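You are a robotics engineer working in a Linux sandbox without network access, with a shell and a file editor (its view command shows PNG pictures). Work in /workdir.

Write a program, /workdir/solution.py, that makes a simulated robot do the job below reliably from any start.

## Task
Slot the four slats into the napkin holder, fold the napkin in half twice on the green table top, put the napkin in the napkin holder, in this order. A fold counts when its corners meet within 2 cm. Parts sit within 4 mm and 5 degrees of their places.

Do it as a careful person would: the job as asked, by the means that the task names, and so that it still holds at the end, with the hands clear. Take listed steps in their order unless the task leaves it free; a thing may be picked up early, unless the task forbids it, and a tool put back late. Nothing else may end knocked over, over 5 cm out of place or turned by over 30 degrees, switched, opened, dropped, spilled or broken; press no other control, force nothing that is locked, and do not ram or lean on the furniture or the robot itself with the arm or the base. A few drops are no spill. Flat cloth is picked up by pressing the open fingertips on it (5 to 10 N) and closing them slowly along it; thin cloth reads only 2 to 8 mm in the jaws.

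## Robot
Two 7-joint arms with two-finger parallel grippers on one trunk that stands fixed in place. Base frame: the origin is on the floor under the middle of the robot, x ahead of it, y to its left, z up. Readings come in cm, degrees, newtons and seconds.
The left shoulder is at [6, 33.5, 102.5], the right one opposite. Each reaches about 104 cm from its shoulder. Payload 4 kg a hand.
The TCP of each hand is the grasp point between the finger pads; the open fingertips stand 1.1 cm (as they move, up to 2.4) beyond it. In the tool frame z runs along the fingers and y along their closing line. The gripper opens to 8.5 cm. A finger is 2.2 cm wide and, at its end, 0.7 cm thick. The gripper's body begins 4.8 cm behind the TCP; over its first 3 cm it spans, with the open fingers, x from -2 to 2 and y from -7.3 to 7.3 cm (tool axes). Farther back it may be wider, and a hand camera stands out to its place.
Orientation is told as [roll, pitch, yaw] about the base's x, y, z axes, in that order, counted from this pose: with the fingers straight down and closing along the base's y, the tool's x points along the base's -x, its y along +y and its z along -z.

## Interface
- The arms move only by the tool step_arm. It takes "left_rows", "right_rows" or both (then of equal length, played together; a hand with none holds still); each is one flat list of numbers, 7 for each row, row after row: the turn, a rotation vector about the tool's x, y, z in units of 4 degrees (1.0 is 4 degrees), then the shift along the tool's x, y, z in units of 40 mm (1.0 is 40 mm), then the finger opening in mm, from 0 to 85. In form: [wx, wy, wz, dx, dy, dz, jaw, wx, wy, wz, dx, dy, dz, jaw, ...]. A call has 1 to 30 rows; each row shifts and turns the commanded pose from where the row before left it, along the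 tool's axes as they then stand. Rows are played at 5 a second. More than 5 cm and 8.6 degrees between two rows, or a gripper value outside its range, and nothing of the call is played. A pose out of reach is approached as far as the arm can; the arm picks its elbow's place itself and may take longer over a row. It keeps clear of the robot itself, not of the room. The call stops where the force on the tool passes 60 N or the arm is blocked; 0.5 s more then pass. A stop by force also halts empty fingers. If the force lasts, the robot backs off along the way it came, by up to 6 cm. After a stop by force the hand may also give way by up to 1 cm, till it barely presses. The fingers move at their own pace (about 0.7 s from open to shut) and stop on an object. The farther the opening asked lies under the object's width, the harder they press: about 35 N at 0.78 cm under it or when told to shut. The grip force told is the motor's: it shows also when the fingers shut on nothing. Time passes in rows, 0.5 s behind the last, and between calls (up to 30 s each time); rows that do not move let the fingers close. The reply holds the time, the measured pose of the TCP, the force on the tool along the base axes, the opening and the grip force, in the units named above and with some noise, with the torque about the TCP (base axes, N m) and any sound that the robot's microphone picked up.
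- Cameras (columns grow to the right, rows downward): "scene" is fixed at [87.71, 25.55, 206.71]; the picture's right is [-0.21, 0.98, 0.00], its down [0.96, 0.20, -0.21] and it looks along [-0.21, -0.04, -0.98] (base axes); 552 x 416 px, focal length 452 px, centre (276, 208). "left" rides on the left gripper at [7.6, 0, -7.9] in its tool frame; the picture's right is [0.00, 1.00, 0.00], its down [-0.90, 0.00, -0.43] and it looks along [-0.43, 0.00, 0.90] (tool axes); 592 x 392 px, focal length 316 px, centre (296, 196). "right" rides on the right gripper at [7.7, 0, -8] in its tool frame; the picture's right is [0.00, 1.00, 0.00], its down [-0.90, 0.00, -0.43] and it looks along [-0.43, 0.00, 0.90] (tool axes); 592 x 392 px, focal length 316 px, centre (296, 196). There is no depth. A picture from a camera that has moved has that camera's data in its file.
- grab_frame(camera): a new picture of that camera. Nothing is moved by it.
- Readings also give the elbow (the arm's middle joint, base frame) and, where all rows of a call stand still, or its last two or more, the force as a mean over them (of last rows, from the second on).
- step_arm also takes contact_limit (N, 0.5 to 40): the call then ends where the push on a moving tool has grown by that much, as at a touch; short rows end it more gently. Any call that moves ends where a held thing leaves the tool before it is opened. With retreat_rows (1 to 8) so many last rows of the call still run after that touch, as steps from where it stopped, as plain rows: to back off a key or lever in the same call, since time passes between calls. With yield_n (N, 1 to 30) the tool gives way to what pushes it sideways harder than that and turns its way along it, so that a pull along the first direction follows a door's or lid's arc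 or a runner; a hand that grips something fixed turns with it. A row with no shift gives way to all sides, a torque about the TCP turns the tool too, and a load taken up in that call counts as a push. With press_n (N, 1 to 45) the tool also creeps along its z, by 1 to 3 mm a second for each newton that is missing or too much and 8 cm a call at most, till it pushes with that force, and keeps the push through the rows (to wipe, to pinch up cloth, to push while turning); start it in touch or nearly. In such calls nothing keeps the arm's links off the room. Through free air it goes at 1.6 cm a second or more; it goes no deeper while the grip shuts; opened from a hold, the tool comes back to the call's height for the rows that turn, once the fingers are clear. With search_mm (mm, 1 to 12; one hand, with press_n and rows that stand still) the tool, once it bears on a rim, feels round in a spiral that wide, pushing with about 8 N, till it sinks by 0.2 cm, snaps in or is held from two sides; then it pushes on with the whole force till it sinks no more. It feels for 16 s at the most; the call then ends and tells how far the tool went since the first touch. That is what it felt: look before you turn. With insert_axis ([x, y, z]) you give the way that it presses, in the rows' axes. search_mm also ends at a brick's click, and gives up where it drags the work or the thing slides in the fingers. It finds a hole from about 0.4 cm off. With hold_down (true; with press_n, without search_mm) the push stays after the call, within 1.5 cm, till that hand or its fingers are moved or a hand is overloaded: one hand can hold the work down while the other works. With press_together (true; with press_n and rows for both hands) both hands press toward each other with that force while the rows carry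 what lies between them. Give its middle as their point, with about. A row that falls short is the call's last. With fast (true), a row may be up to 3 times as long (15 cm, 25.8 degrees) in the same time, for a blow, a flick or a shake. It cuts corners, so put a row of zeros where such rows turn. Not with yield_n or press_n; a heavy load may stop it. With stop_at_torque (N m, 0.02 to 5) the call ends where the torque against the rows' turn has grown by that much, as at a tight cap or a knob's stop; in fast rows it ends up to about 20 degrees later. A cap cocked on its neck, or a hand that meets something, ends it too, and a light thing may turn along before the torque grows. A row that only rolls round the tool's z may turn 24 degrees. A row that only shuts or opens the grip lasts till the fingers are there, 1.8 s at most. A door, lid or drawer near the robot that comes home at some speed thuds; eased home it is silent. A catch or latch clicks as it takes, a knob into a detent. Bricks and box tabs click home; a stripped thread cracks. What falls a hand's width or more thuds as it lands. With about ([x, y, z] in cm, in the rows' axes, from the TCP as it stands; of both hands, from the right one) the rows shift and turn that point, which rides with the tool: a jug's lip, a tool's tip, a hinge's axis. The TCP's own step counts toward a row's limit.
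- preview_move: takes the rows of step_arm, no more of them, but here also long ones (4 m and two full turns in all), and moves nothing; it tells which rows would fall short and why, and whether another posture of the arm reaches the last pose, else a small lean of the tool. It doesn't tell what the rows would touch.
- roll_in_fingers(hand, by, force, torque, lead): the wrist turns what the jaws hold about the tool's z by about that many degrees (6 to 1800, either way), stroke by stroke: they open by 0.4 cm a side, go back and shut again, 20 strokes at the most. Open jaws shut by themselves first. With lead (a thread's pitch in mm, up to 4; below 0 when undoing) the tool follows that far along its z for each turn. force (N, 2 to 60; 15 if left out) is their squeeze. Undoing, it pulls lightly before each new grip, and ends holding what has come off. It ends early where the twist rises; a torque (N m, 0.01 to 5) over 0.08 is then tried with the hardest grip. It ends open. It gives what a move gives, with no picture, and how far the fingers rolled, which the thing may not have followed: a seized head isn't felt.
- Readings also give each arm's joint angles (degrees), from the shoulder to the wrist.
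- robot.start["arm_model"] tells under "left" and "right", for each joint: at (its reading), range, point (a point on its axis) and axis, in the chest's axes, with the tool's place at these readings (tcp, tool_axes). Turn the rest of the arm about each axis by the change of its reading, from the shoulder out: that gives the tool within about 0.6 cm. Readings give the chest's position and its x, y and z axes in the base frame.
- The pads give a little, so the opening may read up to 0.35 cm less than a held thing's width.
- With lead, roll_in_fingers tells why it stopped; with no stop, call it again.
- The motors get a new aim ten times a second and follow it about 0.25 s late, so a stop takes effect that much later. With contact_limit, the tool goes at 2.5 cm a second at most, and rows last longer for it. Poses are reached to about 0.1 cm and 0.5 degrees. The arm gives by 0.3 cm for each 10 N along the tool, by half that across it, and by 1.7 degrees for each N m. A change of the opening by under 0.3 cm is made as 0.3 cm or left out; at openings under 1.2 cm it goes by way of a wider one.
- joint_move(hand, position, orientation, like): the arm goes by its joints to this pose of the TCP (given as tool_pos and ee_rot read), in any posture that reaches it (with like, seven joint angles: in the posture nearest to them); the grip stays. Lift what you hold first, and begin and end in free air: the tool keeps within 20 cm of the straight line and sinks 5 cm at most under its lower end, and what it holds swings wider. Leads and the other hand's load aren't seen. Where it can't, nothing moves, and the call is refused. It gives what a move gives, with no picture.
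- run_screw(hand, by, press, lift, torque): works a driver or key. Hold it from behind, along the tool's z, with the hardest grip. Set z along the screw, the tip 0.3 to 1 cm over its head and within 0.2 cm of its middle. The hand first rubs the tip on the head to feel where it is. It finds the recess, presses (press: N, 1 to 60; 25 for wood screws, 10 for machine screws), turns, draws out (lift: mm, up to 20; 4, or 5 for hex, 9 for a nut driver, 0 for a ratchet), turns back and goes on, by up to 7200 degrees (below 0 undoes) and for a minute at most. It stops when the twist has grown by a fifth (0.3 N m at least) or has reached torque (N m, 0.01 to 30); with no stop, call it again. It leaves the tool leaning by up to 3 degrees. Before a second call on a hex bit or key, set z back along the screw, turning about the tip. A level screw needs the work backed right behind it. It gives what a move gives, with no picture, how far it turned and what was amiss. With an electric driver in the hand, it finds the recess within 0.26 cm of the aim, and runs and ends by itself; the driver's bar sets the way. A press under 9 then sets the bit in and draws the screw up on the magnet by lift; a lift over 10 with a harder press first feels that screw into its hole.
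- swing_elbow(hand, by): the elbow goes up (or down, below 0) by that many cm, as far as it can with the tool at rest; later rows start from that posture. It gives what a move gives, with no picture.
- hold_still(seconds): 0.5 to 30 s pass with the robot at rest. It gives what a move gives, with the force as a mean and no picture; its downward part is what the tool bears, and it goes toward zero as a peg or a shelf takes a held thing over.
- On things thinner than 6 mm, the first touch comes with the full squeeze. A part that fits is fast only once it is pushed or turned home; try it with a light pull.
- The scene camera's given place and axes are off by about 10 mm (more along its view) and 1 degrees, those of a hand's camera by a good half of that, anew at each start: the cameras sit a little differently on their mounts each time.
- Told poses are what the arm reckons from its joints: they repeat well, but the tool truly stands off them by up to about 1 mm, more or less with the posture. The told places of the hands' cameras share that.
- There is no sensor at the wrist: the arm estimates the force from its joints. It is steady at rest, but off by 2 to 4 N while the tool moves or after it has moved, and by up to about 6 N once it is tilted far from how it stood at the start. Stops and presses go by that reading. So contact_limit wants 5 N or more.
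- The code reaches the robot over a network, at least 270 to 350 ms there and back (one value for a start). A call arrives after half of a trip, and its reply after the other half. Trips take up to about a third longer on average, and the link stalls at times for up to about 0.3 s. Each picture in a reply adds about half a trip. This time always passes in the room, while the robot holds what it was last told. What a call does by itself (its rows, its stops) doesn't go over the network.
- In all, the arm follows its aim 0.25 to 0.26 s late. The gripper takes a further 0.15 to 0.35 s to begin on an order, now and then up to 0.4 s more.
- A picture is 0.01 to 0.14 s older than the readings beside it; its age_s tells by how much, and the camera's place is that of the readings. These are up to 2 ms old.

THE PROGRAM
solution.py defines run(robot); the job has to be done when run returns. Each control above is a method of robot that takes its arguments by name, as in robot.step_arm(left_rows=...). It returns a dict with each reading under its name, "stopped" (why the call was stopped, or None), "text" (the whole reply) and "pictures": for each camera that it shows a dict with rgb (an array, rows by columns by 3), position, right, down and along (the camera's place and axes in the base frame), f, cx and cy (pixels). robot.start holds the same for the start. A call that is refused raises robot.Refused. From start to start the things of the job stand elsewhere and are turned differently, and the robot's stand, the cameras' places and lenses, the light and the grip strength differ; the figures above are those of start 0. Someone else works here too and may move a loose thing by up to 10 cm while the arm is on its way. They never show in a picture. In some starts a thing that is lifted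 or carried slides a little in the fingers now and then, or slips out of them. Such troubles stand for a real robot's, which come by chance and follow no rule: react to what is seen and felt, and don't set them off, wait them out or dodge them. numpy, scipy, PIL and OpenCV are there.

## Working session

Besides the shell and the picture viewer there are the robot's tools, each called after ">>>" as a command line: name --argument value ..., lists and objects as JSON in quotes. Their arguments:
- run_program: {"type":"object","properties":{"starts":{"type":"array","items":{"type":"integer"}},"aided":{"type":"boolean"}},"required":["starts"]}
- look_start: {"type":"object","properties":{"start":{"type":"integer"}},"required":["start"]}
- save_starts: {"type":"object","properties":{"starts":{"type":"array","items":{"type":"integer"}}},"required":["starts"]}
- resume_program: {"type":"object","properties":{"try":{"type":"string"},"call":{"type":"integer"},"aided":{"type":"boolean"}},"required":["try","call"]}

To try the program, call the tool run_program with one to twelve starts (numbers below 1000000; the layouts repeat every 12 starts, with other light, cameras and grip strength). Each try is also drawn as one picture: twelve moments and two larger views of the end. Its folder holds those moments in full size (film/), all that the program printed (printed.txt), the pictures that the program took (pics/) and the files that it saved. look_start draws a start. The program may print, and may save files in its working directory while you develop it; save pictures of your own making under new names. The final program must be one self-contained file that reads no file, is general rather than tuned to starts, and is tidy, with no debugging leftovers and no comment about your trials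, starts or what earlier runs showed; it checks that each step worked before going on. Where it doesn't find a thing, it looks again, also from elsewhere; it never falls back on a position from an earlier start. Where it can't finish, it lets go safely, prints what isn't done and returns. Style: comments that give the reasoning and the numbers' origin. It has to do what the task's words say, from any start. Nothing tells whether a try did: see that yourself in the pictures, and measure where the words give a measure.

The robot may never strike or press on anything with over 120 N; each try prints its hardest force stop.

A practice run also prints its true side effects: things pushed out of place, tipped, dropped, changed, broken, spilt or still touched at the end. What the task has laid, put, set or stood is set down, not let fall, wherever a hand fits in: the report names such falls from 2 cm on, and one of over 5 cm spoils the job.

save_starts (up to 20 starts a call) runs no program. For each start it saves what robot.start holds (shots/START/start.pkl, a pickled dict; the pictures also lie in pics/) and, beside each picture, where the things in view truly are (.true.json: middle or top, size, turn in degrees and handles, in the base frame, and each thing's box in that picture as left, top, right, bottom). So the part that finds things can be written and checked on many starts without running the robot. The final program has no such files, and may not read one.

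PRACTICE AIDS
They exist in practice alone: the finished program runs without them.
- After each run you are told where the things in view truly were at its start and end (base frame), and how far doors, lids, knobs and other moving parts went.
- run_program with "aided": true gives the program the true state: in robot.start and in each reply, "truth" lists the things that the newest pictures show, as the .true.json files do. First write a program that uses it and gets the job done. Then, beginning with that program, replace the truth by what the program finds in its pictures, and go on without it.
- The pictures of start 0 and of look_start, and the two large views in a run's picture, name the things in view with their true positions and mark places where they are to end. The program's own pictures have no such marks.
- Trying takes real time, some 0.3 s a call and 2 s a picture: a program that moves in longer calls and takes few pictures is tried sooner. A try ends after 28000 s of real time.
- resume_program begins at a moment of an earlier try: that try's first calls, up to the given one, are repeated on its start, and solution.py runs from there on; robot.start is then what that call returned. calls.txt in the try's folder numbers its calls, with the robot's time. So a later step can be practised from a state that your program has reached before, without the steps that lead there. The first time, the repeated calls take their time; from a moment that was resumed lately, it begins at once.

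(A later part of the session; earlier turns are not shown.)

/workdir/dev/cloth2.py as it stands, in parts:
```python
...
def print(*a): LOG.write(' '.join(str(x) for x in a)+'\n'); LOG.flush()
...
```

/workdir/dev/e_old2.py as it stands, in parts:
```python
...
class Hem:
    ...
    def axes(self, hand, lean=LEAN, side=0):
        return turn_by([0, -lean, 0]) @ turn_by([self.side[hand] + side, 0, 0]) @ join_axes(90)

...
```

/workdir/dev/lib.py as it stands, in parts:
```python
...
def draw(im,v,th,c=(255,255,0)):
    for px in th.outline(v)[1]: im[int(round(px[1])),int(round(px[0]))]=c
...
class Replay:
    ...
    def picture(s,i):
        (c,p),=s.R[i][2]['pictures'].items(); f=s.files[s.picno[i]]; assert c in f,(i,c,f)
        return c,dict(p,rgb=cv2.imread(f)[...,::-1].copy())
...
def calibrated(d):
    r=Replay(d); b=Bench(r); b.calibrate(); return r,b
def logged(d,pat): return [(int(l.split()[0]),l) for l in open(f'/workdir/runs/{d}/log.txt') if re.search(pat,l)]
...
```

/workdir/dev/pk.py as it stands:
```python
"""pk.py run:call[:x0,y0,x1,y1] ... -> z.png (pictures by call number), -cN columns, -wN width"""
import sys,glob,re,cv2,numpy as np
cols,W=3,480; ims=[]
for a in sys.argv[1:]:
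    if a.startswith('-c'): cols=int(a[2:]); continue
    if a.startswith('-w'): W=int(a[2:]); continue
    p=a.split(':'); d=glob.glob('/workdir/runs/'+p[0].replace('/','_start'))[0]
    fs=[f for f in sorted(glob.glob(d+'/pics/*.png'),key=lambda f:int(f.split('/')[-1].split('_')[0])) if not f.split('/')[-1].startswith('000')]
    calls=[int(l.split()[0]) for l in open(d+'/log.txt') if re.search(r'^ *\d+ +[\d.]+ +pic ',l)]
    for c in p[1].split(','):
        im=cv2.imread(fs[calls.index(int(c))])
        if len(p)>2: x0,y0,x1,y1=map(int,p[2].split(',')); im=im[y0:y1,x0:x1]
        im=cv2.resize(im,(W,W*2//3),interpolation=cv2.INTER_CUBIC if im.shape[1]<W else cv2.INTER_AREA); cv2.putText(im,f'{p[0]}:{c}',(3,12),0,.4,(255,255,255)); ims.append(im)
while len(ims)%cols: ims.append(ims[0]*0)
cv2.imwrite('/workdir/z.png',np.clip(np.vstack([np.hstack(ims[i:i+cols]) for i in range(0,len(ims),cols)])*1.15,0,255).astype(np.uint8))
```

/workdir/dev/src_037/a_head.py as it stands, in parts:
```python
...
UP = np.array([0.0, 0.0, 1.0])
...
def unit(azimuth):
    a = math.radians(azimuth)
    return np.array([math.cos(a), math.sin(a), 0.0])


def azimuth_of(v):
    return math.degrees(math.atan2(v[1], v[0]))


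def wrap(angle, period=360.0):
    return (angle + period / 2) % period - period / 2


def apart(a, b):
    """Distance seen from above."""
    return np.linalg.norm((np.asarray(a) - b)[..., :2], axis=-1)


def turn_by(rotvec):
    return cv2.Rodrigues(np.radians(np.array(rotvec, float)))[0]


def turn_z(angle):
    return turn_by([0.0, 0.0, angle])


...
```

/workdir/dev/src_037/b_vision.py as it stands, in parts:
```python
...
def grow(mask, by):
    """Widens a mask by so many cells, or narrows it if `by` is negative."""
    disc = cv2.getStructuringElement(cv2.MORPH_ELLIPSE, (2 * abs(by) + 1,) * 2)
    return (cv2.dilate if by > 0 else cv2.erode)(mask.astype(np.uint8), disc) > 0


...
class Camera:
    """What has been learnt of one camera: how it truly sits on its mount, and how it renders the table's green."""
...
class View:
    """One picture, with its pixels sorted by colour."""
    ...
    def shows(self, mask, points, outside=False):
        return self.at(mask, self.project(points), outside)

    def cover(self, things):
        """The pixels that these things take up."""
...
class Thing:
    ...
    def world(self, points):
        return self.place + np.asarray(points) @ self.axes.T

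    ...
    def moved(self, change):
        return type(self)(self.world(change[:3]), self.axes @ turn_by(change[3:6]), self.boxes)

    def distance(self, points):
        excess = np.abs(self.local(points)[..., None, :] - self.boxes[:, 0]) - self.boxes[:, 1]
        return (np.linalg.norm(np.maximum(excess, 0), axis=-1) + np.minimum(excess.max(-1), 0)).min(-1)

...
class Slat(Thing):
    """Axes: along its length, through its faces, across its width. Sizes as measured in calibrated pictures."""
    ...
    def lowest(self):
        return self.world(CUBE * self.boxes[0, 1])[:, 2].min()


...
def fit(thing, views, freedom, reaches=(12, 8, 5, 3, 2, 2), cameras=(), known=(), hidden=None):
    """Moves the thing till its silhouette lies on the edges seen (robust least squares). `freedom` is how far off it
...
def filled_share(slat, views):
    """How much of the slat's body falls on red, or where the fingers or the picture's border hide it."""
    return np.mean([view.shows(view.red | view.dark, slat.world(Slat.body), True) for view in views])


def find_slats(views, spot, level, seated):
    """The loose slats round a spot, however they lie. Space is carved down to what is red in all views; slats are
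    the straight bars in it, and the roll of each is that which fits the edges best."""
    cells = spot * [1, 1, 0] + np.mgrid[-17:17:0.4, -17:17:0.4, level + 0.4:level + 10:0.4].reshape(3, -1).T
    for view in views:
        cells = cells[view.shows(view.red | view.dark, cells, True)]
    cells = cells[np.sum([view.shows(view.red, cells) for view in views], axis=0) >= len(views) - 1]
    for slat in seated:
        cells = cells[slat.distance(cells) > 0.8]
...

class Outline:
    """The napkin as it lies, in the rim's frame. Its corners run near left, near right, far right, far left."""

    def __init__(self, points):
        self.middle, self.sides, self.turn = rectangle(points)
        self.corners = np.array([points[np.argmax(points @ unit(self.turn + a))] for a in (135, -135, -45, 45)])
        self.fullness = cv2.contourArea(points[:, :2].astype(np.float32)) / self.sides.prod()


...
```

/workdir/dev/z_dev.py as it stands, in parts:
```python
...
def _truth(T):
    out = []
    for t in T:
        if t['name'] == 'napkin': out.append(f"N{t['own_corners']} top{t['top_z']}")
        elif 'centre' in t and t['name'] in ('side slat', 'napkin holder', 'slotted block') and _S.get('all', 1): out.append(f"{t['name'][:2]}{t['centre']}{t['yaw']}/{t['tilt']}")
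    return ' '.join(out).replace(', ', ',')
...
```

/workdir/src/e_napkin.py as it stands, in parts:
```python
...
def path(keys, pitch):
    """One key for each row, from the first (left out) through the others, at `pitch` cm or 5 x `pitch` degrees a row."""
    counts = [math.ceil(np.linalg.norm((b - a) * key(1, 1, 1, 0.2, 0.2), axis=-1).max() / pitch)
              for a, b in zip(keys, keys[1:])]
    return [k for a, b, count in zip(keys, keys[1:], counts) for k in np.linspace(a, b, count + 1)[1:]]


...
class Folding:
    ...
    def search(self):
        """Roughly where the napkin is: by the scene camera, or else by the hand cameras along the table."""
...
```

```bash
cd /workdir; python dev/cs.py '038_*' 2>&1 | cut -c1-200 | grep -v -E 'seen-exp|variant' | head -130; cat dev/lib.py; head -50 dev/fd.py
```

```text
== 038_start24
  54 ## stopped in row 1 (left hand): the held thing left the tool; the commanded pose is now the measured one
  55 125.1 !! Mishap the slat slipped out [handle:956, seat:1040, carry:1031, check_held:1016]
  214 468.5 !! Mishap the slat is no longer where it was [handle:965, turn_up:1124, take:1009, close_on:989]
  235 520.8 !! Mishap the slat is no longer where it was [handle:965, turn_up:1124, take:1009, close_on:989]
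  256 573.4 !! Mishap the slat is no longer where it was [handle:965, turn_up:1124, take:1009, close_on:989]
  277 624.0 !! Mishap the slat is no longer where it was [handle:965, turn_up:1124, take:1009, close_on:989]
  301 681.7 !! Mishap the slat is not in the fingers [handle:965, turn_up:1124, take:1009, close_on:996]
   429 fold  top 74.9 s[33.5,32.9] t-0.1 f0.92
   470 fold_over [0.4,-0.4] [0.6,0.2] top 75.7 s[33.3,17.0] t1.7 f0.91
   504 put_away max 1.1 [[0.0,0.0,0.0],[-0.1,-0.7,0.8],[0.0,-0.7,0.9],[0.3,-0.2,0.0]] top 76.7 
== 038_start25
   168 fold  top 74.1 s[33.6,33.0] t-1.3 f0.93
   209 fold_over [0.0,-0.2] [0.6,0.0] top 75.8 s[33.0,16.9] t0.6 f0.92
   243 put_away max 1.5 [[-0.2,0.2,0.1],[-0.5,-0.3,1.3],[-0.5,-0.2,1.4],[0.0,0.0,0.0]] top 76.9 
== 038_start26
   197 fold  top 74.1 s[33.5,33.1] t-0.9 f0.93
   238 fold_over [0.2,-0.4] [0.5,-0.2] top 75.8 s[33.1,17.0] t0.6 f0.92
   272 put_away max 1.4 [[0.0,0.0,0.0],[0.0,-0.1,1.2],[0.0,-0.1,1.3],[0.4,-0.3,0.0]] top 76.6 
== 038_start27
   196 fold  top 74.1 s[33.6,32.9] t-2.0 f0.93
   237 fold_over [-0.1,-0.3] [0.2,-0.9] top 75.7 s[33.1,17.1] t0.8 f0.92
   271 put_away max 0.9 [[0.0,0.2,0.1],[0.0,-0.1,0.2],[0.1,-0.7,0.2],[0.0,0.0,0.0]] top 76.2 
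== 038_start28
   202 fold  top 74.1 s[33.6,33.0] t-1.2 f0.92
   242 fold_over [0.0,-0.1] [0.3,-0.7] top 75.7 s[33.4,17.1] t0.6 f0.91
   276 put_away max 0.9 [[-0.6,-0.2,0.1],[-0.8,0.0,0.2],[-0.2,-0.7,0.2],[0.0,0.0,0.0]] top 77.4 
== 038_start29
   167 fold  top 74.1 s[33.3,33.4] t0.2 f0.92
   208 fold_over [0.3,-0.8] [0.5,-0.4] top 75.7 s[33.2,17.1] t1.0 f0.91
   242 put_away max 1.4 [[0.0,0.0,0.0],[0.4,-0.1,1.2],[0.3,-0.3,1.3],[0.3,-0.5,0.0]] top 76.6 
== 038_start30
  54 ## stopped in row 7 (left hand): the held thing left the tool; the commanded pose is now the measured one
  55 126.5 !! Mishap the slat slipped out [handle:956, seat:1040, carry:1031, check_held:1016]
  215 464.9 !! Mishap the slat does not go in [run:844, next_slat:873, handle:956, seat:1069]
   273 fold  top 74.1 s[33.6,33.0] t-1.5 f0.93
   314 fold_over  top 74.1 s[33.2,17.0] t2.0 f0.92
   348 put_away  top 74.1 
== 038_start31
   198 fold  top 74.2 s[33.4,33.1] t-0.2 f0.93
   239 fold_over [-0.2,0.3] [0.2,-0.1] top 75.9 s[33.0,16.7] t1.6 f0.92
   273 put_away max 1.1 [[0.0,0.0,0.0],[-0.1,-0.2,0.6],[0.3,-0.3,0.6],[0.2,0.6,0.0]] top 76.5 
== 038_start32
   167 fold  top 74.1 s[33.5,33.0] t-0.9 f0.93
   208 fold_over [-0.4,0.7] [-0.1,-0.9] top 75.9 s[33.2,16.8] t1.9 f0.92
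   242 put_away max 0.9 [[0.0,0.0,0.0],[-0.5,0.4,0.1],[-0.3,0.1,0.1],[-0.3,0.8,0.0]] top 76.9 
== 038_start33
  86 181.2 !! Mishap the slat has slid in the fingers [run:844, next_slat:873, handle:956, seat:1050]
  150 321.4 !! Mishap the slat has slid in the fingers [run:844, next_slat:873, handle:956, seat:1050]
   265 fold  top 74.2 s[33.2,33.1] t-0.1 f0.93
   306 fold_over [-0.1,-0.3] [0.7,0.2] top 75.7 s[33.3,16.8] t1.9 f0.92
   340 put_away max 0.9 [[-0.4,0.0,0.1],[-0.1,-0.6,0.7],[-0.1,-0.5,0.8],[0.0,0.0,0.0]] top 77.3 
== 038_start34
   197 fold  top 74.1 s[33.5,33.1] t-1.7 f0.92
   238 fold_over [0.0,0.2] [0.4,0.2] top 75.9 s[33.1,16.5] t2.0 f0.91
   272 put_away max 1.4 [[0.0,0.0,0.0],[0.0,-0.2,0.7],[0.3,-0.1,0.7],[0.1,1.0,0.0]] top 76.5 
== 038_start35
  82 ## stopped in row 5 (left hand): the held thing left the tool; the commanded pose is now the measured one
  83 186.8 !! Mishap the slat slipped out [next_slat:873, handle:956, take:1011, check_held:1016]
  106 ## stopped in row 4 (left hand): the held thing left the tool; the commanded pose is now the measured one
  107 238.1 !! Mishap the slat slipped out [next_slat:873, handle:956, take:1011, check_held:1016]
   246 fold  top 74.1 s[33.6,33.0] t-1.8 f0.92
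   287 fold_over [-0.1,0.5] [0.2,-0.6] top 75.9 s[33.2,16.9] t1.7 f0.92
   321 put_away max 0.6 [[0.0,0.0,0.0],[-0.1,0.5,0.2],[0.2,0.1,0.3],[0.0,0.6,0.0]] top 76.4 
import sys,time,json,glob,pickle; sys.path.insert(0,'/workdir/dev')
from sh import *
for f in sorted(glob.glob('/workdir/src/[a-y]_*.py')): exec(compile(open(f).read(),f,'exec'))
np.set_printoptions(precision=2,suppress=True,linewidth=200)
def paint(v):
    im=np.zeros(v.rgb.shape,np.uint8)+128
    for m,c in ((v.green,(0,160,0)),(v.wood,(230,200,120)),(v.red,(255,0,0)),(v.blue,(0,0,255)),(v.dark,(0,0,0))): im[m]=c
    return im
def pic(path):
    p=json.load(open(path[:-4]+'.json')); p['rgb']=cv2.imread(path)[...,::-1].copy(); return p
def draw(im,v,th,c=(255,255,0)):
    for px in th.outline(v)[1]: im[int(round(px[1])),int(round(px[0]))]=c
def rec(d):
    f=open(f'/workdir/runs/{d}/rec.pkl','rb'); out=[]
    while True:
        try: out.append(pickle.load(f))
        except EOFError: return out
class Replay:
    """Feeds a run's recorded replies back in (whatever is asked), as long as the kinds of calls agree."""
    class Refused(Exception): pass
    class End(BaseException): pass
    def __init__(s,d,stop=10**9):
        s.d=d; s.R=rec(d); s.i=0; s.stop=stop; s.start=s.R[0][2]
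        for p in s.start['pictures'].values(): p['rgb']=cv2.imdecode(p['rgb'],1)
        s.files=[f for f in sorted(glob.glob(f'/workdir/runs/{d}/pics/*.png'),key=lambda f:int(f.split('/')[-1].split('_')[0])) if not f.split('/')[-1].startswith('000')]
        s.picno={i:k for k,i in enumerate(i for i,r in enumerate(s.R) if r[0]=='grab_frame')}
    def picture(s,i):
        (c,p),=s.R[i][2]['pictures'].items(); f=s.files[s.picno[i]]; assert c in f,(i,c,f)
        return c,dict(p,rgb=cv2.imread(f)[...,::-1].copy())
    def view(s,i,cams): c,p=s.picture(i); return View(cams[c],p)
    def __getattr__(s,name):
        def g(**k):
            s.i+=1
            if s.i>s.stop or s.i>=len(s.R) or s.R[s.i][0]!=name: raise s.End(s.i,name)
            r=dict(s.R[s.i][2])
            if name=='grab_frame': r['pictures']=dict([s.picture(s.i)])
            return r
        return g
def calibrated(d):
    r=Replay(d); b=Bench(r); b.calibrate(); return r,b
def logged(d,pat): return [(int(l.split()[0]),l) for l in open(f'/workdir/runs/{d}/log.txt') if re.search(pat,l)]
def last_views(r,b,i,n): return [r.view(j,b.cameras) for j in [j for j in r.picno if j<=i][-n:]]
"""per fold: bottom corners' shift after the hover, top corners relative to the fingertips at put-down and where they end"""
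exec(open('/workdir/dev/lib.py').read())
f=lambda a:'('+','.join('%+.1f'%x for x in a)+')'
for d in sorted(glob.glob(f'/workdir/runs/{sys.argv[1]}')):
    d=d.split('/')[-1]; R=rec(d); N={}; P={}; last=None
    for i,(n,k,r) in enumerate(R):
        if 'left_tool_pos' in r: last=r
        t=[t for t in r.get('truth') or [] if t['name']=='napkin'] if n=='grab_frame' else []
        if t: N[i]=np.array(t[0]['own_corners']); P[i]=last
    hov=[i for i,l in logged(d,'corner right')]; sv=[i for i,l in logged(d,'< survey')]
    for nth,i in enumerate(hov):
        if nth!=int(sys.argv[2]): continue
        j=min(x for x in N if x>i); e=min(x for x in sv if x>i); a=Arms.__new__(Arms); a.reading=P[j]; out=[]
        for h in HANDS:
            p,A=a.pose(h); tip=p+A[:,2]*2.42
            low=[c for c in range(4) if N[i][c,2]<76 and apart(N[i][c],tip)<8]; top=[c for c in range(4) if N[i][c,2]>77 and apart(N[j][c],tip)<8]
            if top: out.append(f"{h[0]} w{P[j][h+'_width']} bottom dragged {f((N[j]-N[i])[low,:2].mean(0))} at release {f((N[e]-N[j])[low,:2].mean(0))} top-tip held {f((N[j][top].mean(0)-tip))} after {f((N[e][top].mean(0)-tip)[:2])} gap {f((N[e][top].mean(0)-N[e][low].mean(0))[:2])}")
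        print(d[:3],d[9:],' | '.join(out))
```

```bash
cd /workdir; python dev/pk.py -c3 -w480 038/24:64,68,71; grep -n ' pic ' runs/038_start24/log.txt | awk '{printf "%s:%s ", $2, $5}' | cut -c1-1500
```

```text
3:scene 6:right 9:right 12:right 15:right 20:left 23:left 26:left 29:left 31:scene 34:right 35:scene 39:left 43:left 46:left 49:left 59:right 60:scene 64:left 68:left 71:left 74:left 85:right 86:scene 90:left 94:left 97:left 100:left 111:right 112:scene 116:left 120:left 123:left 127:left 134:left 142:left 143:scene 146:left 150:left 153:left 156:left 168:right 169:scene 173:left 177:left 180:left 183:left 190:left 198:left 199:scene 202:left 206:left 209:left 210:scene 214:left 218:right 219:scene 223:left 227:left 230:left 231:scene 235:left 239:right 240:scene 244:left 248:left 251:left 252:scene 256:left 260:right 261:scene 265:left 269:left 272:left 273:scene 277:left 281:right 282:scene 286:left 290:left 293:left 294:scene 298:left 303:scene 313:right 314:scene 318:left 321:left 324:left 327:left 334:left 342:left 343:scene 346:left 350:left 353:left 354:scene 358:left 367:right 382:right 383:scene 388:left 392:left 395:left 399:right 406:right 414:right 416:scene 419:left 420:scene 423:scene 429:left 431:scene 439:left 441:right 443:left 444:right 449:left 450:scene 453:scene 460:left 461:scene 464:scene 470:left 472:scene 478:left 480:right 482:left 483:right 488:left 489:scene 492:scene 499:left 500:scene 504:right 508:scene 514:left 516:scene 523:left 525:right 527:left 528:right 533:right 
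```

View /workdir/z.png

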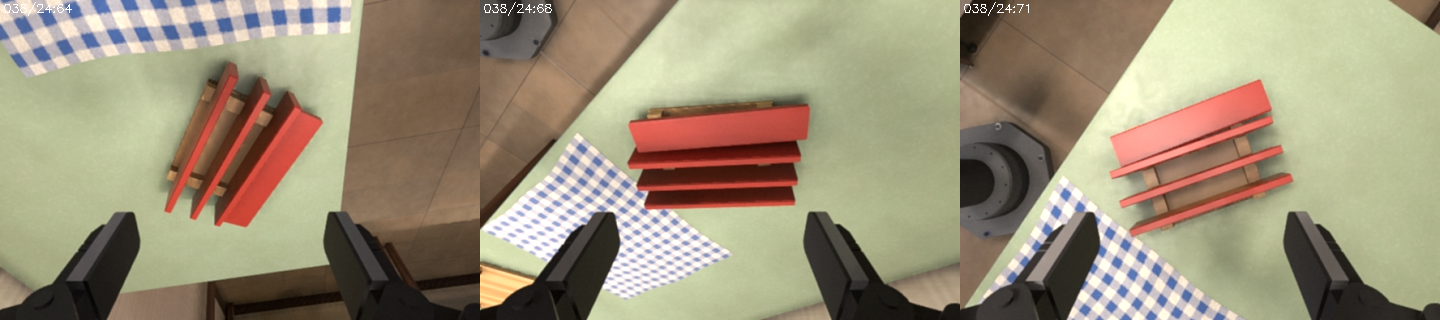

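```bash
cd /workdir; ls runs | sed -E 's/_start.*//' | uniq -c | tr '\n' ';'; echo; for d in runs/*/; do if [ -f $d/log.txt ]; then n=$(grep -c '> find_slats' $d/log.txt); m=$(grep -E '< find_slats' $d/log.txt | grep -c -E ' r-?(90|[2-8][0-9]|1[0-5][0-9])\.'); [ $m -gt 0 ] && echo "$d $n $m"; fi; done; cat dev/drop.py
```

```text
      1 002;      1 003;      1 004;      3 005;      4 006;      8 007;      6 008;     12 009;      9 010;      8 011;      9 012;     12 013;      2 014;      8 015;      6 017;      1 018;      3 019;      4 020;      2 021;      3 022;      5 023;      4 024;      4 025;      4 026;      4 027;      6 028;     12 029;     12 030;      1 031;      1 032;      1 033;     12 034;      1 035;      1 036;      1 037;     12 038;
runs/019_start24/ 5 1
runs/020_start24/ 5 2
runs/020_start26/ 5 1
runs/020_start29/ 8 1
runs/029_start33/ 11 1
runs/030_start24/ 8 5
runs/030_start35/ 7 1
runs/038_start24/ 14 11
runs/038_start30/ 7 1

_carry = Slatting.carry; _rng = np.random.default_rng(); _D = {'n': 0}
def _dcarry(s, hand, grip, goal):
    if s.arms.width(hand) < 2 and _D['n'] < 4 and _rng.random() < 0.6:
        _D['n'] += 1; play = s.arms.play
        def p2(rows, **o):
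            r = rows[hand]; k = int(len(r) * min(1, _rng.uniform(0, 1.3))); k = max(1, min(k, len(r) - 2))
            for row in r[k:]: row[6] = 25.0
            rows[hand] = r[:k + 3]; log('DROP', k, len(r)); play(rows, **o); s.arms.play = play
            s.arms.grip([hand], 0, 0); return False
        s.arms.play = p2
    return _carry(s, hand, grip, goal)
Slatting.carry = _dcarry
```

```bash
cd /workdir; cat > dev/fs_make.py <<'EOF'
"""collects the find_slats cases of runs into dev/fs.pkl: fs_make.py GLOB..."""
exec(open('/workdir/dev/lib.py').read())
import os
cases=pickle.load(open('/workdir/dev/fs.pkl','rb')) if os.path.exists('/workdir/dev/fs.pkl') else {}
for g in sys.argv[1:]:
  for d in sorted(glob.glob(f'/workdir/runs/{g}')):
    d=d.split('/')[-1]
    if not logged(d,'> find_slats'): continue
    try: r,b=calibrated(d)
    except BaseException as e: print(d,'no replay',repr(e)); continue
    n=0
    for i,l in logged(d,'> find_slats'):
        js=[j for j in r.picno if j<=i][-3:]
        T=[t for t in r.R[js[-1]][2].get('truth') or [] if t['name']=='side slat']
        if not T: continue
        spot=np.array(json.loads(re.search(r'\] (\[[^\]]*\])',l)[1]))
        seated=[(json.loads(m[1]),float(m[2])) for m in re.finditer(r'S(\[[^\]]*\]) y(-?[\d.]+)',l)]
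        pics=[]
        for j in js:
            c,p=r.picture(j); p=dict(p,rgb=r.files[r.picno[j]]); pics.append((p,b.cameras[c].fix,b.cameras[c].green))
        cases[d,i]=dict(pics=pics,spot=spot,level=b.level,seated=seated,truth=[(t['centre'],t['yaw'],t['tilt']) for t in T]); n+=1
    print(d,n,flush=True)
pickle.dump(cases,open('/workdir/dev/fs.pkl','wb')); print(len(cases))
EOF
cat > dev/fs.py <<'EOF'
"""checks find_slats on dev/fs.pkl: fs.py [regex] [-v]"""
exec(open('/workdir/dev/lib.py').read())
cases=pickle.load(open('/workdir/dev/fs.pkl','rb'))
def load(c):
    views=[]
    for p,fix,green in c['pics']:
        cam=Camera(.5,.6); cam.fix,cam.green=fix,green
        views.append(View(cam,dict(p,rgb=cv2.imread(p['rgb'])[...,::-1].copy())))
    return views,c['spot'],c['level'],[Slat(p,turn_z(y)) for p,y in c['seated']]
def one(k):
    c=cases[k]; a=load(c); t=time.process_time(); S=find_slats(*a); t=time.process_time()-t
    T=[x for x in c['truth'] if apart(x[0],c['spot'])<13 and all(apart(x[0],s.place)>1.5 for s in a[3])]
    out=[]; used=set(); bad=False
    for s in S:
        tilt=math.degrees(math.acos(min(1,abs(s.axes[2,2]))))
        e=[(np.linalg.norm(s.place-x[0]),abs(wrap(azimuth_of(s.axes[:,0])-x[1],180)),abs(tilt-min(x[2],180-x[2])),i) for i,x in enumerate(T)]
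        e=min(e) if e else (9,9,9,-1); ok=e[0]<0.6 and e[1]<3 and e[2]<10
        if ok: used.add(e[3])
        bad|=not ok
        out.append(f"{'ok ' if ok else 'BAD'} d{e[0]:.2f} y{e[1]:.1f} t{tilt:.0f}/{e[2]:.0f} s{s.support.round(2)}")
    miss=[T[i] for i in range(len(T)) if i not in used]
    return k,bad,miss,out,t,len(T)
if __name__=='__main__':
    import multiprocessing as mp
    keys=[k for k in cases if re.search(sys.argv[1] if len(sys.argv)>1 else '',f'{k[0]}:{k[1]}')]
    nb=nm=nt=0; ts=[]
    with mp.Pool(2) as P:
        for k,bad,miss,out,t,n in P.imap(one,keys):
            nb+=bad; nm+=len(miss); nt+=n; ts.append(t)
            if bad or miss or '-v' in sys.argv: print(k,' | '.join(out),'MISS' if miss else '',miss or '',flush=True)
    print(len(keys),'cases; with a wrong slat',nb,'; missed',nm,'of',nt,'; cpu mean %.1f max %.1f'%(np.mean(ts),max(ts)))
EOF
export OMP_NUM_THREADS=1 OPENBLAS_NUM_THREADS=1; time python dev/fs_make.py '019_*' '020_*' '029_*' '030_*' '038_*' 2>&1 | tr '\n' ';'
```

```text
019_start24 0;019_start25 0;019_start27 0;020_start24 5;020_start26 5;020_start28 10;020_start29 8;029_start24 10;029_start25 4;029_start26 24;029_start27 5;029_start28 5;029_start29 4;029_start30 5;029_start31 24;029_start32 4;029_start33 11;029_start34 5;029_start35 24;030_start24 8;030_start26 5;030_start27 5;030_start28 5;030_start29 4;030_start30 6;030_start31 5;030_start32 4;030_start33 7;030_start34 5;030_start35 7;038_start24 14;038_start25 4;038_start26 5;038_start27 5;038_start28 5;038_start29 4;038_start30 7;038_start31 5;038_start32 4;038_start33 7;038_start34 5;038_start35 7;286;
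real	1m57.572s
user	1m53.221s
sys	0m1.566s
```

```bash
cd /workdir; export OMP_NUM_THREADS=1 OPENBLAS_NUM_THREADS=1; python - <<'EOF'
import pickle
c=pickle.load(open('dev/fs.pkl','rb'))
for k in list(c):
    if k[0] in('029_start26','029_start31','029_start35') and k[1]>150: del c[k]
pickle.dump(c,open('dev/fs.pkl','wb'))
EOF
time python dev/fs.py 2>&1 | cut -c1-330
```

```text
('029_start24', 71)  MISS [([63.5, 17.2, 74.6], 163.0, 88)]
('029_start24', 110)  MISS [([63.5, 17.2, 74.6], 163.0, 88)]
('029_start24', 149)  MISS [([63.5, 17.2, 74.6], 163.0, 88)]
('029_start24', 188)  MISS [([63.5, 17.2, 74.6], 163.0, 88)]
('029_start24', 200)  MISS [([63.5, 17.2, 74.6], 163.0, 88)]
('029_start24', 211)  MISS [([63.5, 17.2, 74.6], 163.0, 88)]
('030_start24', 138) BAD d13.13 y2.4 t90/90 s[0.57 1.   1.  ] | ok  d0.22 y0.3 t0/0 s[0.53 0.57 0.99] | ok  d0.10 y0.2 t0/0 s[0.69 0.48 0.98]  
('030_start24', 192) ok  d0.24 y0.3 t0/0 s[0.58 0.61 0.99] | BAD d16.54 y2.4 t90/90 s[0.55 1.   0.99]  
('030_start31', 46) ok  d0.21 y0.2 t1/1 s[0.88 0.28 0.98] | BAD d0.45 y0.2 t15/15 s[0.79 0.61 0.76] | ok  d0.19 y0.0 t0/0 s[0.62 0.77 0.82] | ok  d0.24 y0.1 t0/0 s[0.84 0.47 0.98] MISS [([73.5, 53.3, 76.6], -97.0, 0)]
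('038_start24', 71) ok  d0.09 y0.4 t90/0 s[0.55 0.59 0.64] | ok  d0.16 y0.5 t0/0 s[0.54 0.22 0.98] | ok  d0.24 y0.5 t0/0 s[0.52 0.56 0.47] MISS [([62.8, 54.8, 76.6], -126.0, 0)]
('038_start24', 97) ok  d0.01 y0.3 t90/0 s[0.55 0.58 0.68] | ok  d0.12 y0.1 t1/1 s[0.59 0.22 0.98] | BAD d2.16 y0.3 t55/55 s[0.54 0.02 0.44] | ok  d0.23 y0.3 t0/0 s[0.53 0.58 0.58] MISS [([61.4, 55.0, 76.6], -126.0, 0)]
('038_start24', 123) ok  d0.17 y0.1 t1/1 s[0.63 0.23 0.99] | ok  d0.25 y0.2 t0/0 s[0.51 0.58 0.76] | BAD d0.92 y0.3 t74/16 s[0.41 0.4  0.46] | ok  d0.17 y0.2 t2/2 s[0.38 0.22 0.67] MISS [([58.3, 57.4, 76.2], -124.0, 90)]
('038_start24', 153) BAD d0.84 y3.2 t90/0 s[0.47 0.19 0.35] | ok  d0.21 y0.3 t0/0 s[0.52 0.79 0.87] MISS [([58.3, 57.4, 76.2], -124.0, 90), ([60.0, 55.1, 76.6], -126.0, 0)]
('038_start24', 180) BAD d0.83 y3.7 t90/0 s[0.47 0.19 0.34] | ok  d0.21 y0.0 t0/0 s[0.52 0.69 0.88] MISS [([57.0, 57.5, 76.2], -124.0, 90), ([58.7, 55.3, 76.6], -126.0, 0)]
('038_start24', 209) ok  d0.13 y0.2 t90/0 s[0.55 0.46 0.78] | BAD d2.17 y1.1 t90/90 s[0.53 0.4  0.28] MISS [([58.7, 55.3, 76.6], -126.0, 0)]
('038_start24', 230) BAD d0.96 y3.4 t90/0 s[0.47 0.22 0.3 ] MISS [([56.9, 57.5, 76.2], -124.0, 90), ([58.7, 55.3, 76.6], -126.0, 0)]
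('038_start24', 251) BAD d0.96 y3.5 t90/0 s[0.47 0.22 0.32] MISS [([56.9, 57.5, 76.2], -124.0, 90), ([58.7, 55.3, 76.6], -126.0, 0)]
('038_start24', 272) BAD d0.93 y3.4 t90/0 s[0.47 0.23 0.3 ] MISS [([56.9, 57.5, 76.2], -124.0, 90), ([58.7, 55.3, 76.6], -126.0, 0)]
('038_start24', 293) BAD d0.94 y3.5 t90/0 s[0.47 0.21 0.32] MISS [([56.9, 57.5, 76.2], -124.0, 90), ([58.7, 55.3, 76.6], -126.0, 0)]
('038_start34', 45) ok  d0.20 y0.3 t0/0 s[0.55 0.41 0.88] | ok  d0.19 y0.4 t0/0 s[0.59 0.25 0.95] | ok  d0.18 y0.5 t0/0 s[0.48 0.19 1.  ] | BAD d0.55 y0.4 t14/14 s[0.45 0.55 0.97] MISS [([69.6, 56.9, 76.6], -117.0, 0)]
225 cases; with a wrong slat 13 ; missed 24 of 483 ; cpu mean 0.8 max 2.0
real	1m45.422s
user	3m24.123s
sys	0m3.335s
```

```bash
cd /workdir; cp -r src dev/src_038; export OMP_NUM_THREADS=1 OPENBLAS_NUM_THREADS=1; python - <<'EOF'
import re
s=open('src/b_vision.py').read()
a=s.index("def find_slats(")
b=s.index("class Outline:")
new='''def longest_bar(cells):
    """Middle and direction of the straight bar that holds most of the cells, or None; by lines through random pairs."""
    best = 100, None, None
    for a, b in np.random.default_rng(0).choice(cells, (600, 2)) if len(cells) > 200 else []:
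        if np.linalg.norm(a - b) > 9:
            along = (b - a) / np.linalg.norm(b - a)
            where = (cells - a) @ along
            near = ((cells - a) ** 2).sum(1) - where ** 2 < 0.7 ** 2
            count = np.minimum(np.unique(np.floor(where[near]), return_counts=True)[1], 12).sum()
            best = max(best, (count, a, along), key=lambda entry: entry[0])
    _, middle, along = best
    if middle is None:
        return None
    for _ in range(4):
        bar = ((cells - middle) ** 2).sum(1) - ((cells - middle) @ along) ** 2 < 2.3 ** 2
        middle = cells[bar].mean(0)
        along = np.linalg.eigh(np.cov(cells[bar].T))[1][:, 2]
    return middle + along * np.percentile((cells[bar] - middle) @ along, [1, 99]).mean(), along, bar


def slat_in_bar(middle, along, views, level, others):
    """The slat whose outline fits the pictures best, tried at all rolls, or None. Slats that touch merge into one thick
    bar, so where less than half of the outline is found it is tried beside and under the bar's middle too."""
    def merit(slat):
        possible = slat.lowest() > level - 0.6 and all(
            (other.distance(slat.world(Slat.body)) < 0).mean() < 0.1 for other in others)
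        return slat.support.mean() + filled_share(slat, views) if possible else 0.0

    aside = unit(azimuth_of(along) + 90)
    upright, tries = np.c_[along, aside, np.cross(along, aside)], []
    for down, side in itertools.product((0, 1.5), (0, -1.5, 1.5)):
        for roll in np.arange(0, 180, 22.5):
            slat = Slat(middle + aside * side - UP * down, upright @ turn_by([roll, 0, 0]))
            slat.place[2] += max(0.0, level - slat.lowest())
            tries.append(fit(slat, views, [1.5, 1, 1, 15, 5, 5], (14, 9, 5, 3, 2)))
        slat = max(tries, key=merit)
        if merit(slat) > 1.5:
            break
    # The roll is what the pictures tell least well, and a slat seldom rests a few degrees off its edge or face.
    roll = wrap(math.degrees(math.atan2(*slat.axes[2, 1:])), 90)
    square = fit(slat.moved([0, 0, 0, -roll, 0, 0]), views, [1, 1, 1, 0, 2, 2], (5, 3, 2))
    if abs(roll) < 10 or merit(square) > merit(slat) - 0.12:
        slat = square
    return slat if merit(slat) > 1.2 and filled_share(slat, views) > 0.8 else None


def find_slats(views, spot, level, seated):
    """The loose slats round a spot, however they lie. Space is carved down to what is red in all views, and slats are
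    the straight bars in it."""
    cells = spot * [1, 1, 0] + np.mgrid[-17:17:0.4, -17:17:0.4, level + 0.4:level + 10:0.4].reshape(3, -1).T
    for view in views:
        cells = cells[view.shows(view.red | view.dark, cells, True)]
    cells = cells[np.sum([view.shows(view.red, cells) for view in views], axis=0) >= len(views) - 1]
    for slat in seated:
        cells = cells[slat.distance(cells) > 0.8]
    slats = []
    for _ in range(7):
        bar = longest_bar(cells)
        if not bar:
            break
        slat = slat_in_bar(*bar[:2], views, level, slats + seated)
        slats += [slat] if slat else []
        cells = cells[slat.distance(cells) > 1.2 if slat else ~bar[2]]
    # In a row of slats, the images of different ones can add up to a ghost above them, which has no red of its own.
    low = [slat for slat in slats if slat.lowest() < level + 1.5]
    own = [view.red & ~grow(view.cover(low + seated), 2) for view in views]
    return [slat for slat in slats if slat in low
            or max(view.shows(red, slat.world(Slat.body)).mean() for view, red in zip(views, own)) > 0.15]


'''
open('src/b_vision.py','w').write(s[:a]+new+s[b:])
EOF
sed -i 's/apart(x\[0\],c\[.spot.\])<13/apart(x[0],c["spot"])<17/' dev/fs.py; time python dev/fs.py 2>&1 | cut -c1-330
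```

```text
('020_start24', 70) ok  d0.28 y0.1 t0/0 s[0.6  0.66 1.  ] MISS [([68.3, 50.7, 76.6], -126.0, 0)]
('029_start24', 71)  MISS [([63.5, 17.2, 74.6], 163.0, 88)]
('029_start24', 110)  MISS [([63.5, 17.2, 74.6], 163.0, 88)]
('029_start24', 149)  MISS [([63.5, 17.2, 74.6], 163.0, 88)]
('029_start24', 188)  MISS [([63.5, 17.2, 74.6], 163.0, 88)]
('029_start24', 200)  MISS [([63.5, 17.2, 74.6], 163.0, 88)]
('029_start24', 211)  MISS [([63.5, 17.2, 74.6], 163.0, 88)]
('030_start31', 46) ok  d0.21 y0.2 t1/1 s[0.88 0.28 0.98] | ok  d0.24 y0.1 t0/0 s[0.84 0.47 0.98] | BAD d0.45 y0.2 t15/15 s[0.78 0.61 0.78] | ok  d0.19 y0.0 t0/0 s[0.62 0.77 0.82] MISS [([73.5, 53.3, 76.6], -97.0, 0)]
('038_start24', 97) ok  d0.01 y0.3 t90/0 s[0.55 0.58 0.68] | ok  d0.23 y0.3 t0/0 s[0.53 0.58 0.58] | ok  d0.12 y0.1 t1/1 s[0.59 0.22 0.98] | ok  d0.28 y0.1 t3/3 s[0.34 0.18 0.68] | BAD d2.25 y6.7 t73/17 s[0.41 0.12 0.21]  
('038_start24', 123) ok  d0.02 y0.1 t90/0 s[0.56 0.59 0.67] | ok  d0.25 y0.3 t0/0 s[0.52 0.58 0.76] | ok  d0.17 y0.1 t1/1 s[0.63 0.23 0.99] | ok  d0.24 y0.2 t3/3 s[0.39 0.22 0.67] | BAD d2.94 y6.8 t35/55 s[0.47 0.18 0.13]  
('038_start24', 180) ok  d0.07 y0.2 t90/0 s[0.55 0.55 0.67] | ok  d0.21 y0.0 t0/0 s[0.52 0.69 0.88] | ok  d0.19 y0.2 t0/0 s[0.25 0.58 0.71] | BAD d1.52 y2.7 t67/23 s[0.48 0.08 0.23]  
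('038_start24', 272) ok  d0.12 y0.1 t90/0 s[0.55 0.43 0.72] | ok  d0.28 y0.2 t0/0 s[0.12 0.56 0.72] | BAD d1.63 y2.4 t61/29 s[0.46 0.08 0.27]  
225 cases; with a wrong slat 5 ; missed 8 of 487 ; cpu mean 1.8 max 7.1
real	3m34.359s
user	7m2.731s
sys	0m1.127s
```

```bash
cd /workdir; export OMP_NUM_THREADS=1 OPENBLAS_NUM_THREADS=1; python - <<'EOF'
s=open('src/b_vision.py').read()
a=s.index("    # In a row of slats, the images")
b=s.index("class Outline:")
new='''
    def own_red(slat):
        others = [other for other in slats + seated if other is not slat]
        return max(v.shows(v.red & ~grow(v.cover(others), 2), slat.world(Slat.body)).mean() for v in views)

    # The images of different slats can add up to a ghost above or between them, which has no red of its own.
    while ghosts := [slat for slat in slats if own_red(slat) < 0.15]:
        slats.remove(min(ghosts, key=lambda slat: own_red(slat) + 0.2 * slat.support.mean()))
    return slats


'''
open('src/b_vision.py','w').write(s[:a]+new+s[b:])
EOF
python --version; time python dev/fs.py '038|030_start31|020' 2>&1 | cut -c1-330
cat > /tmp/v.py <<'EOF'
exec(open('/workdir/dev/fs.py').read().split("if __name__")[0])
ims=[]
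for k in [('029_start24',71),('020_start24',70),('030_start31',46)]:
    views,spot,level,seated=load(cases[k]); print(spot,level,cases[k]['truth'])
    S=find_slats(views,spot,level,seated); row=[]
    for v in views:
        im=v.rgb.astype(np.uint8).copy()
        for s in S: draw(im,v,s)
        row.append(im)
    ims.append(np.hstack(row))
cv2.imwrite('/workdir/z.png',cv2.resize(np.vstack(ims)[...,::-1],None,fx=.8,fy=.8,interpolation=cv2.INTER_AREA))
EOF
python /tmp/v.py
```

```text
Python 3.13.15
('020_start24', 70) ok  d0.28 y0.1 t0/0 s[0.6  0.66 1.  ] MISS [([68.3, 50.7, 76.6], -126.0, 0)]
('030_start31', 46) ok  d0.21 y0.2 t1/1 s[0.88 0.28 0.98] | ok  d0.24 y0.1 t0/0 s[0.84 0.47 0.98] | BAD d0.45 y0.2 t15/15 s[0.78 0.61 0.78] | ok  d0.19 y0.0 t0/0 s[0.62 0.77 0.82] MISS [([73.5, 53.3, 76.6], -97.0, 0)]
105 cases; with a wrong slat 1 ; missed 2 of 231 ; cpu mean 2.0 max 7.1
[64.52 16.02 75.99] 73.99386456723254 [([63.5, 17.2, 74.6], 163.0, 88), ([62.8, 54.8, 76.6], -126.0, 0), ([65.5, 52.7, 76.6], -126.0, 0), ([68.3, 50.7, 76.6], -126.0, 0)]
[64.89 34.08 75.99] 73.98587147189477 [([65.1, 34.4, 76.1], -170.0, 0), ([62.8, 54.8, 76.6], -126.0, 0), ([65.5, 52.7, 76.6], -126.0, 0), ([68.3, 50.7, 76.6], -126.0, 0)]
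[68.86 54.61 75.96] 73.96361835990233 [([63.4, 54.6, 76.6], -97.0, 0), ([66.8, 54.1, 76.6], -97.0, 0), ([70.2, 53.7, 76.6], -97.0, 0), ([73.5, 53.3, 76.6], -97.0, 0)]
real	1m52.293s
user	3m40.612s
sys	0m1.086s
```

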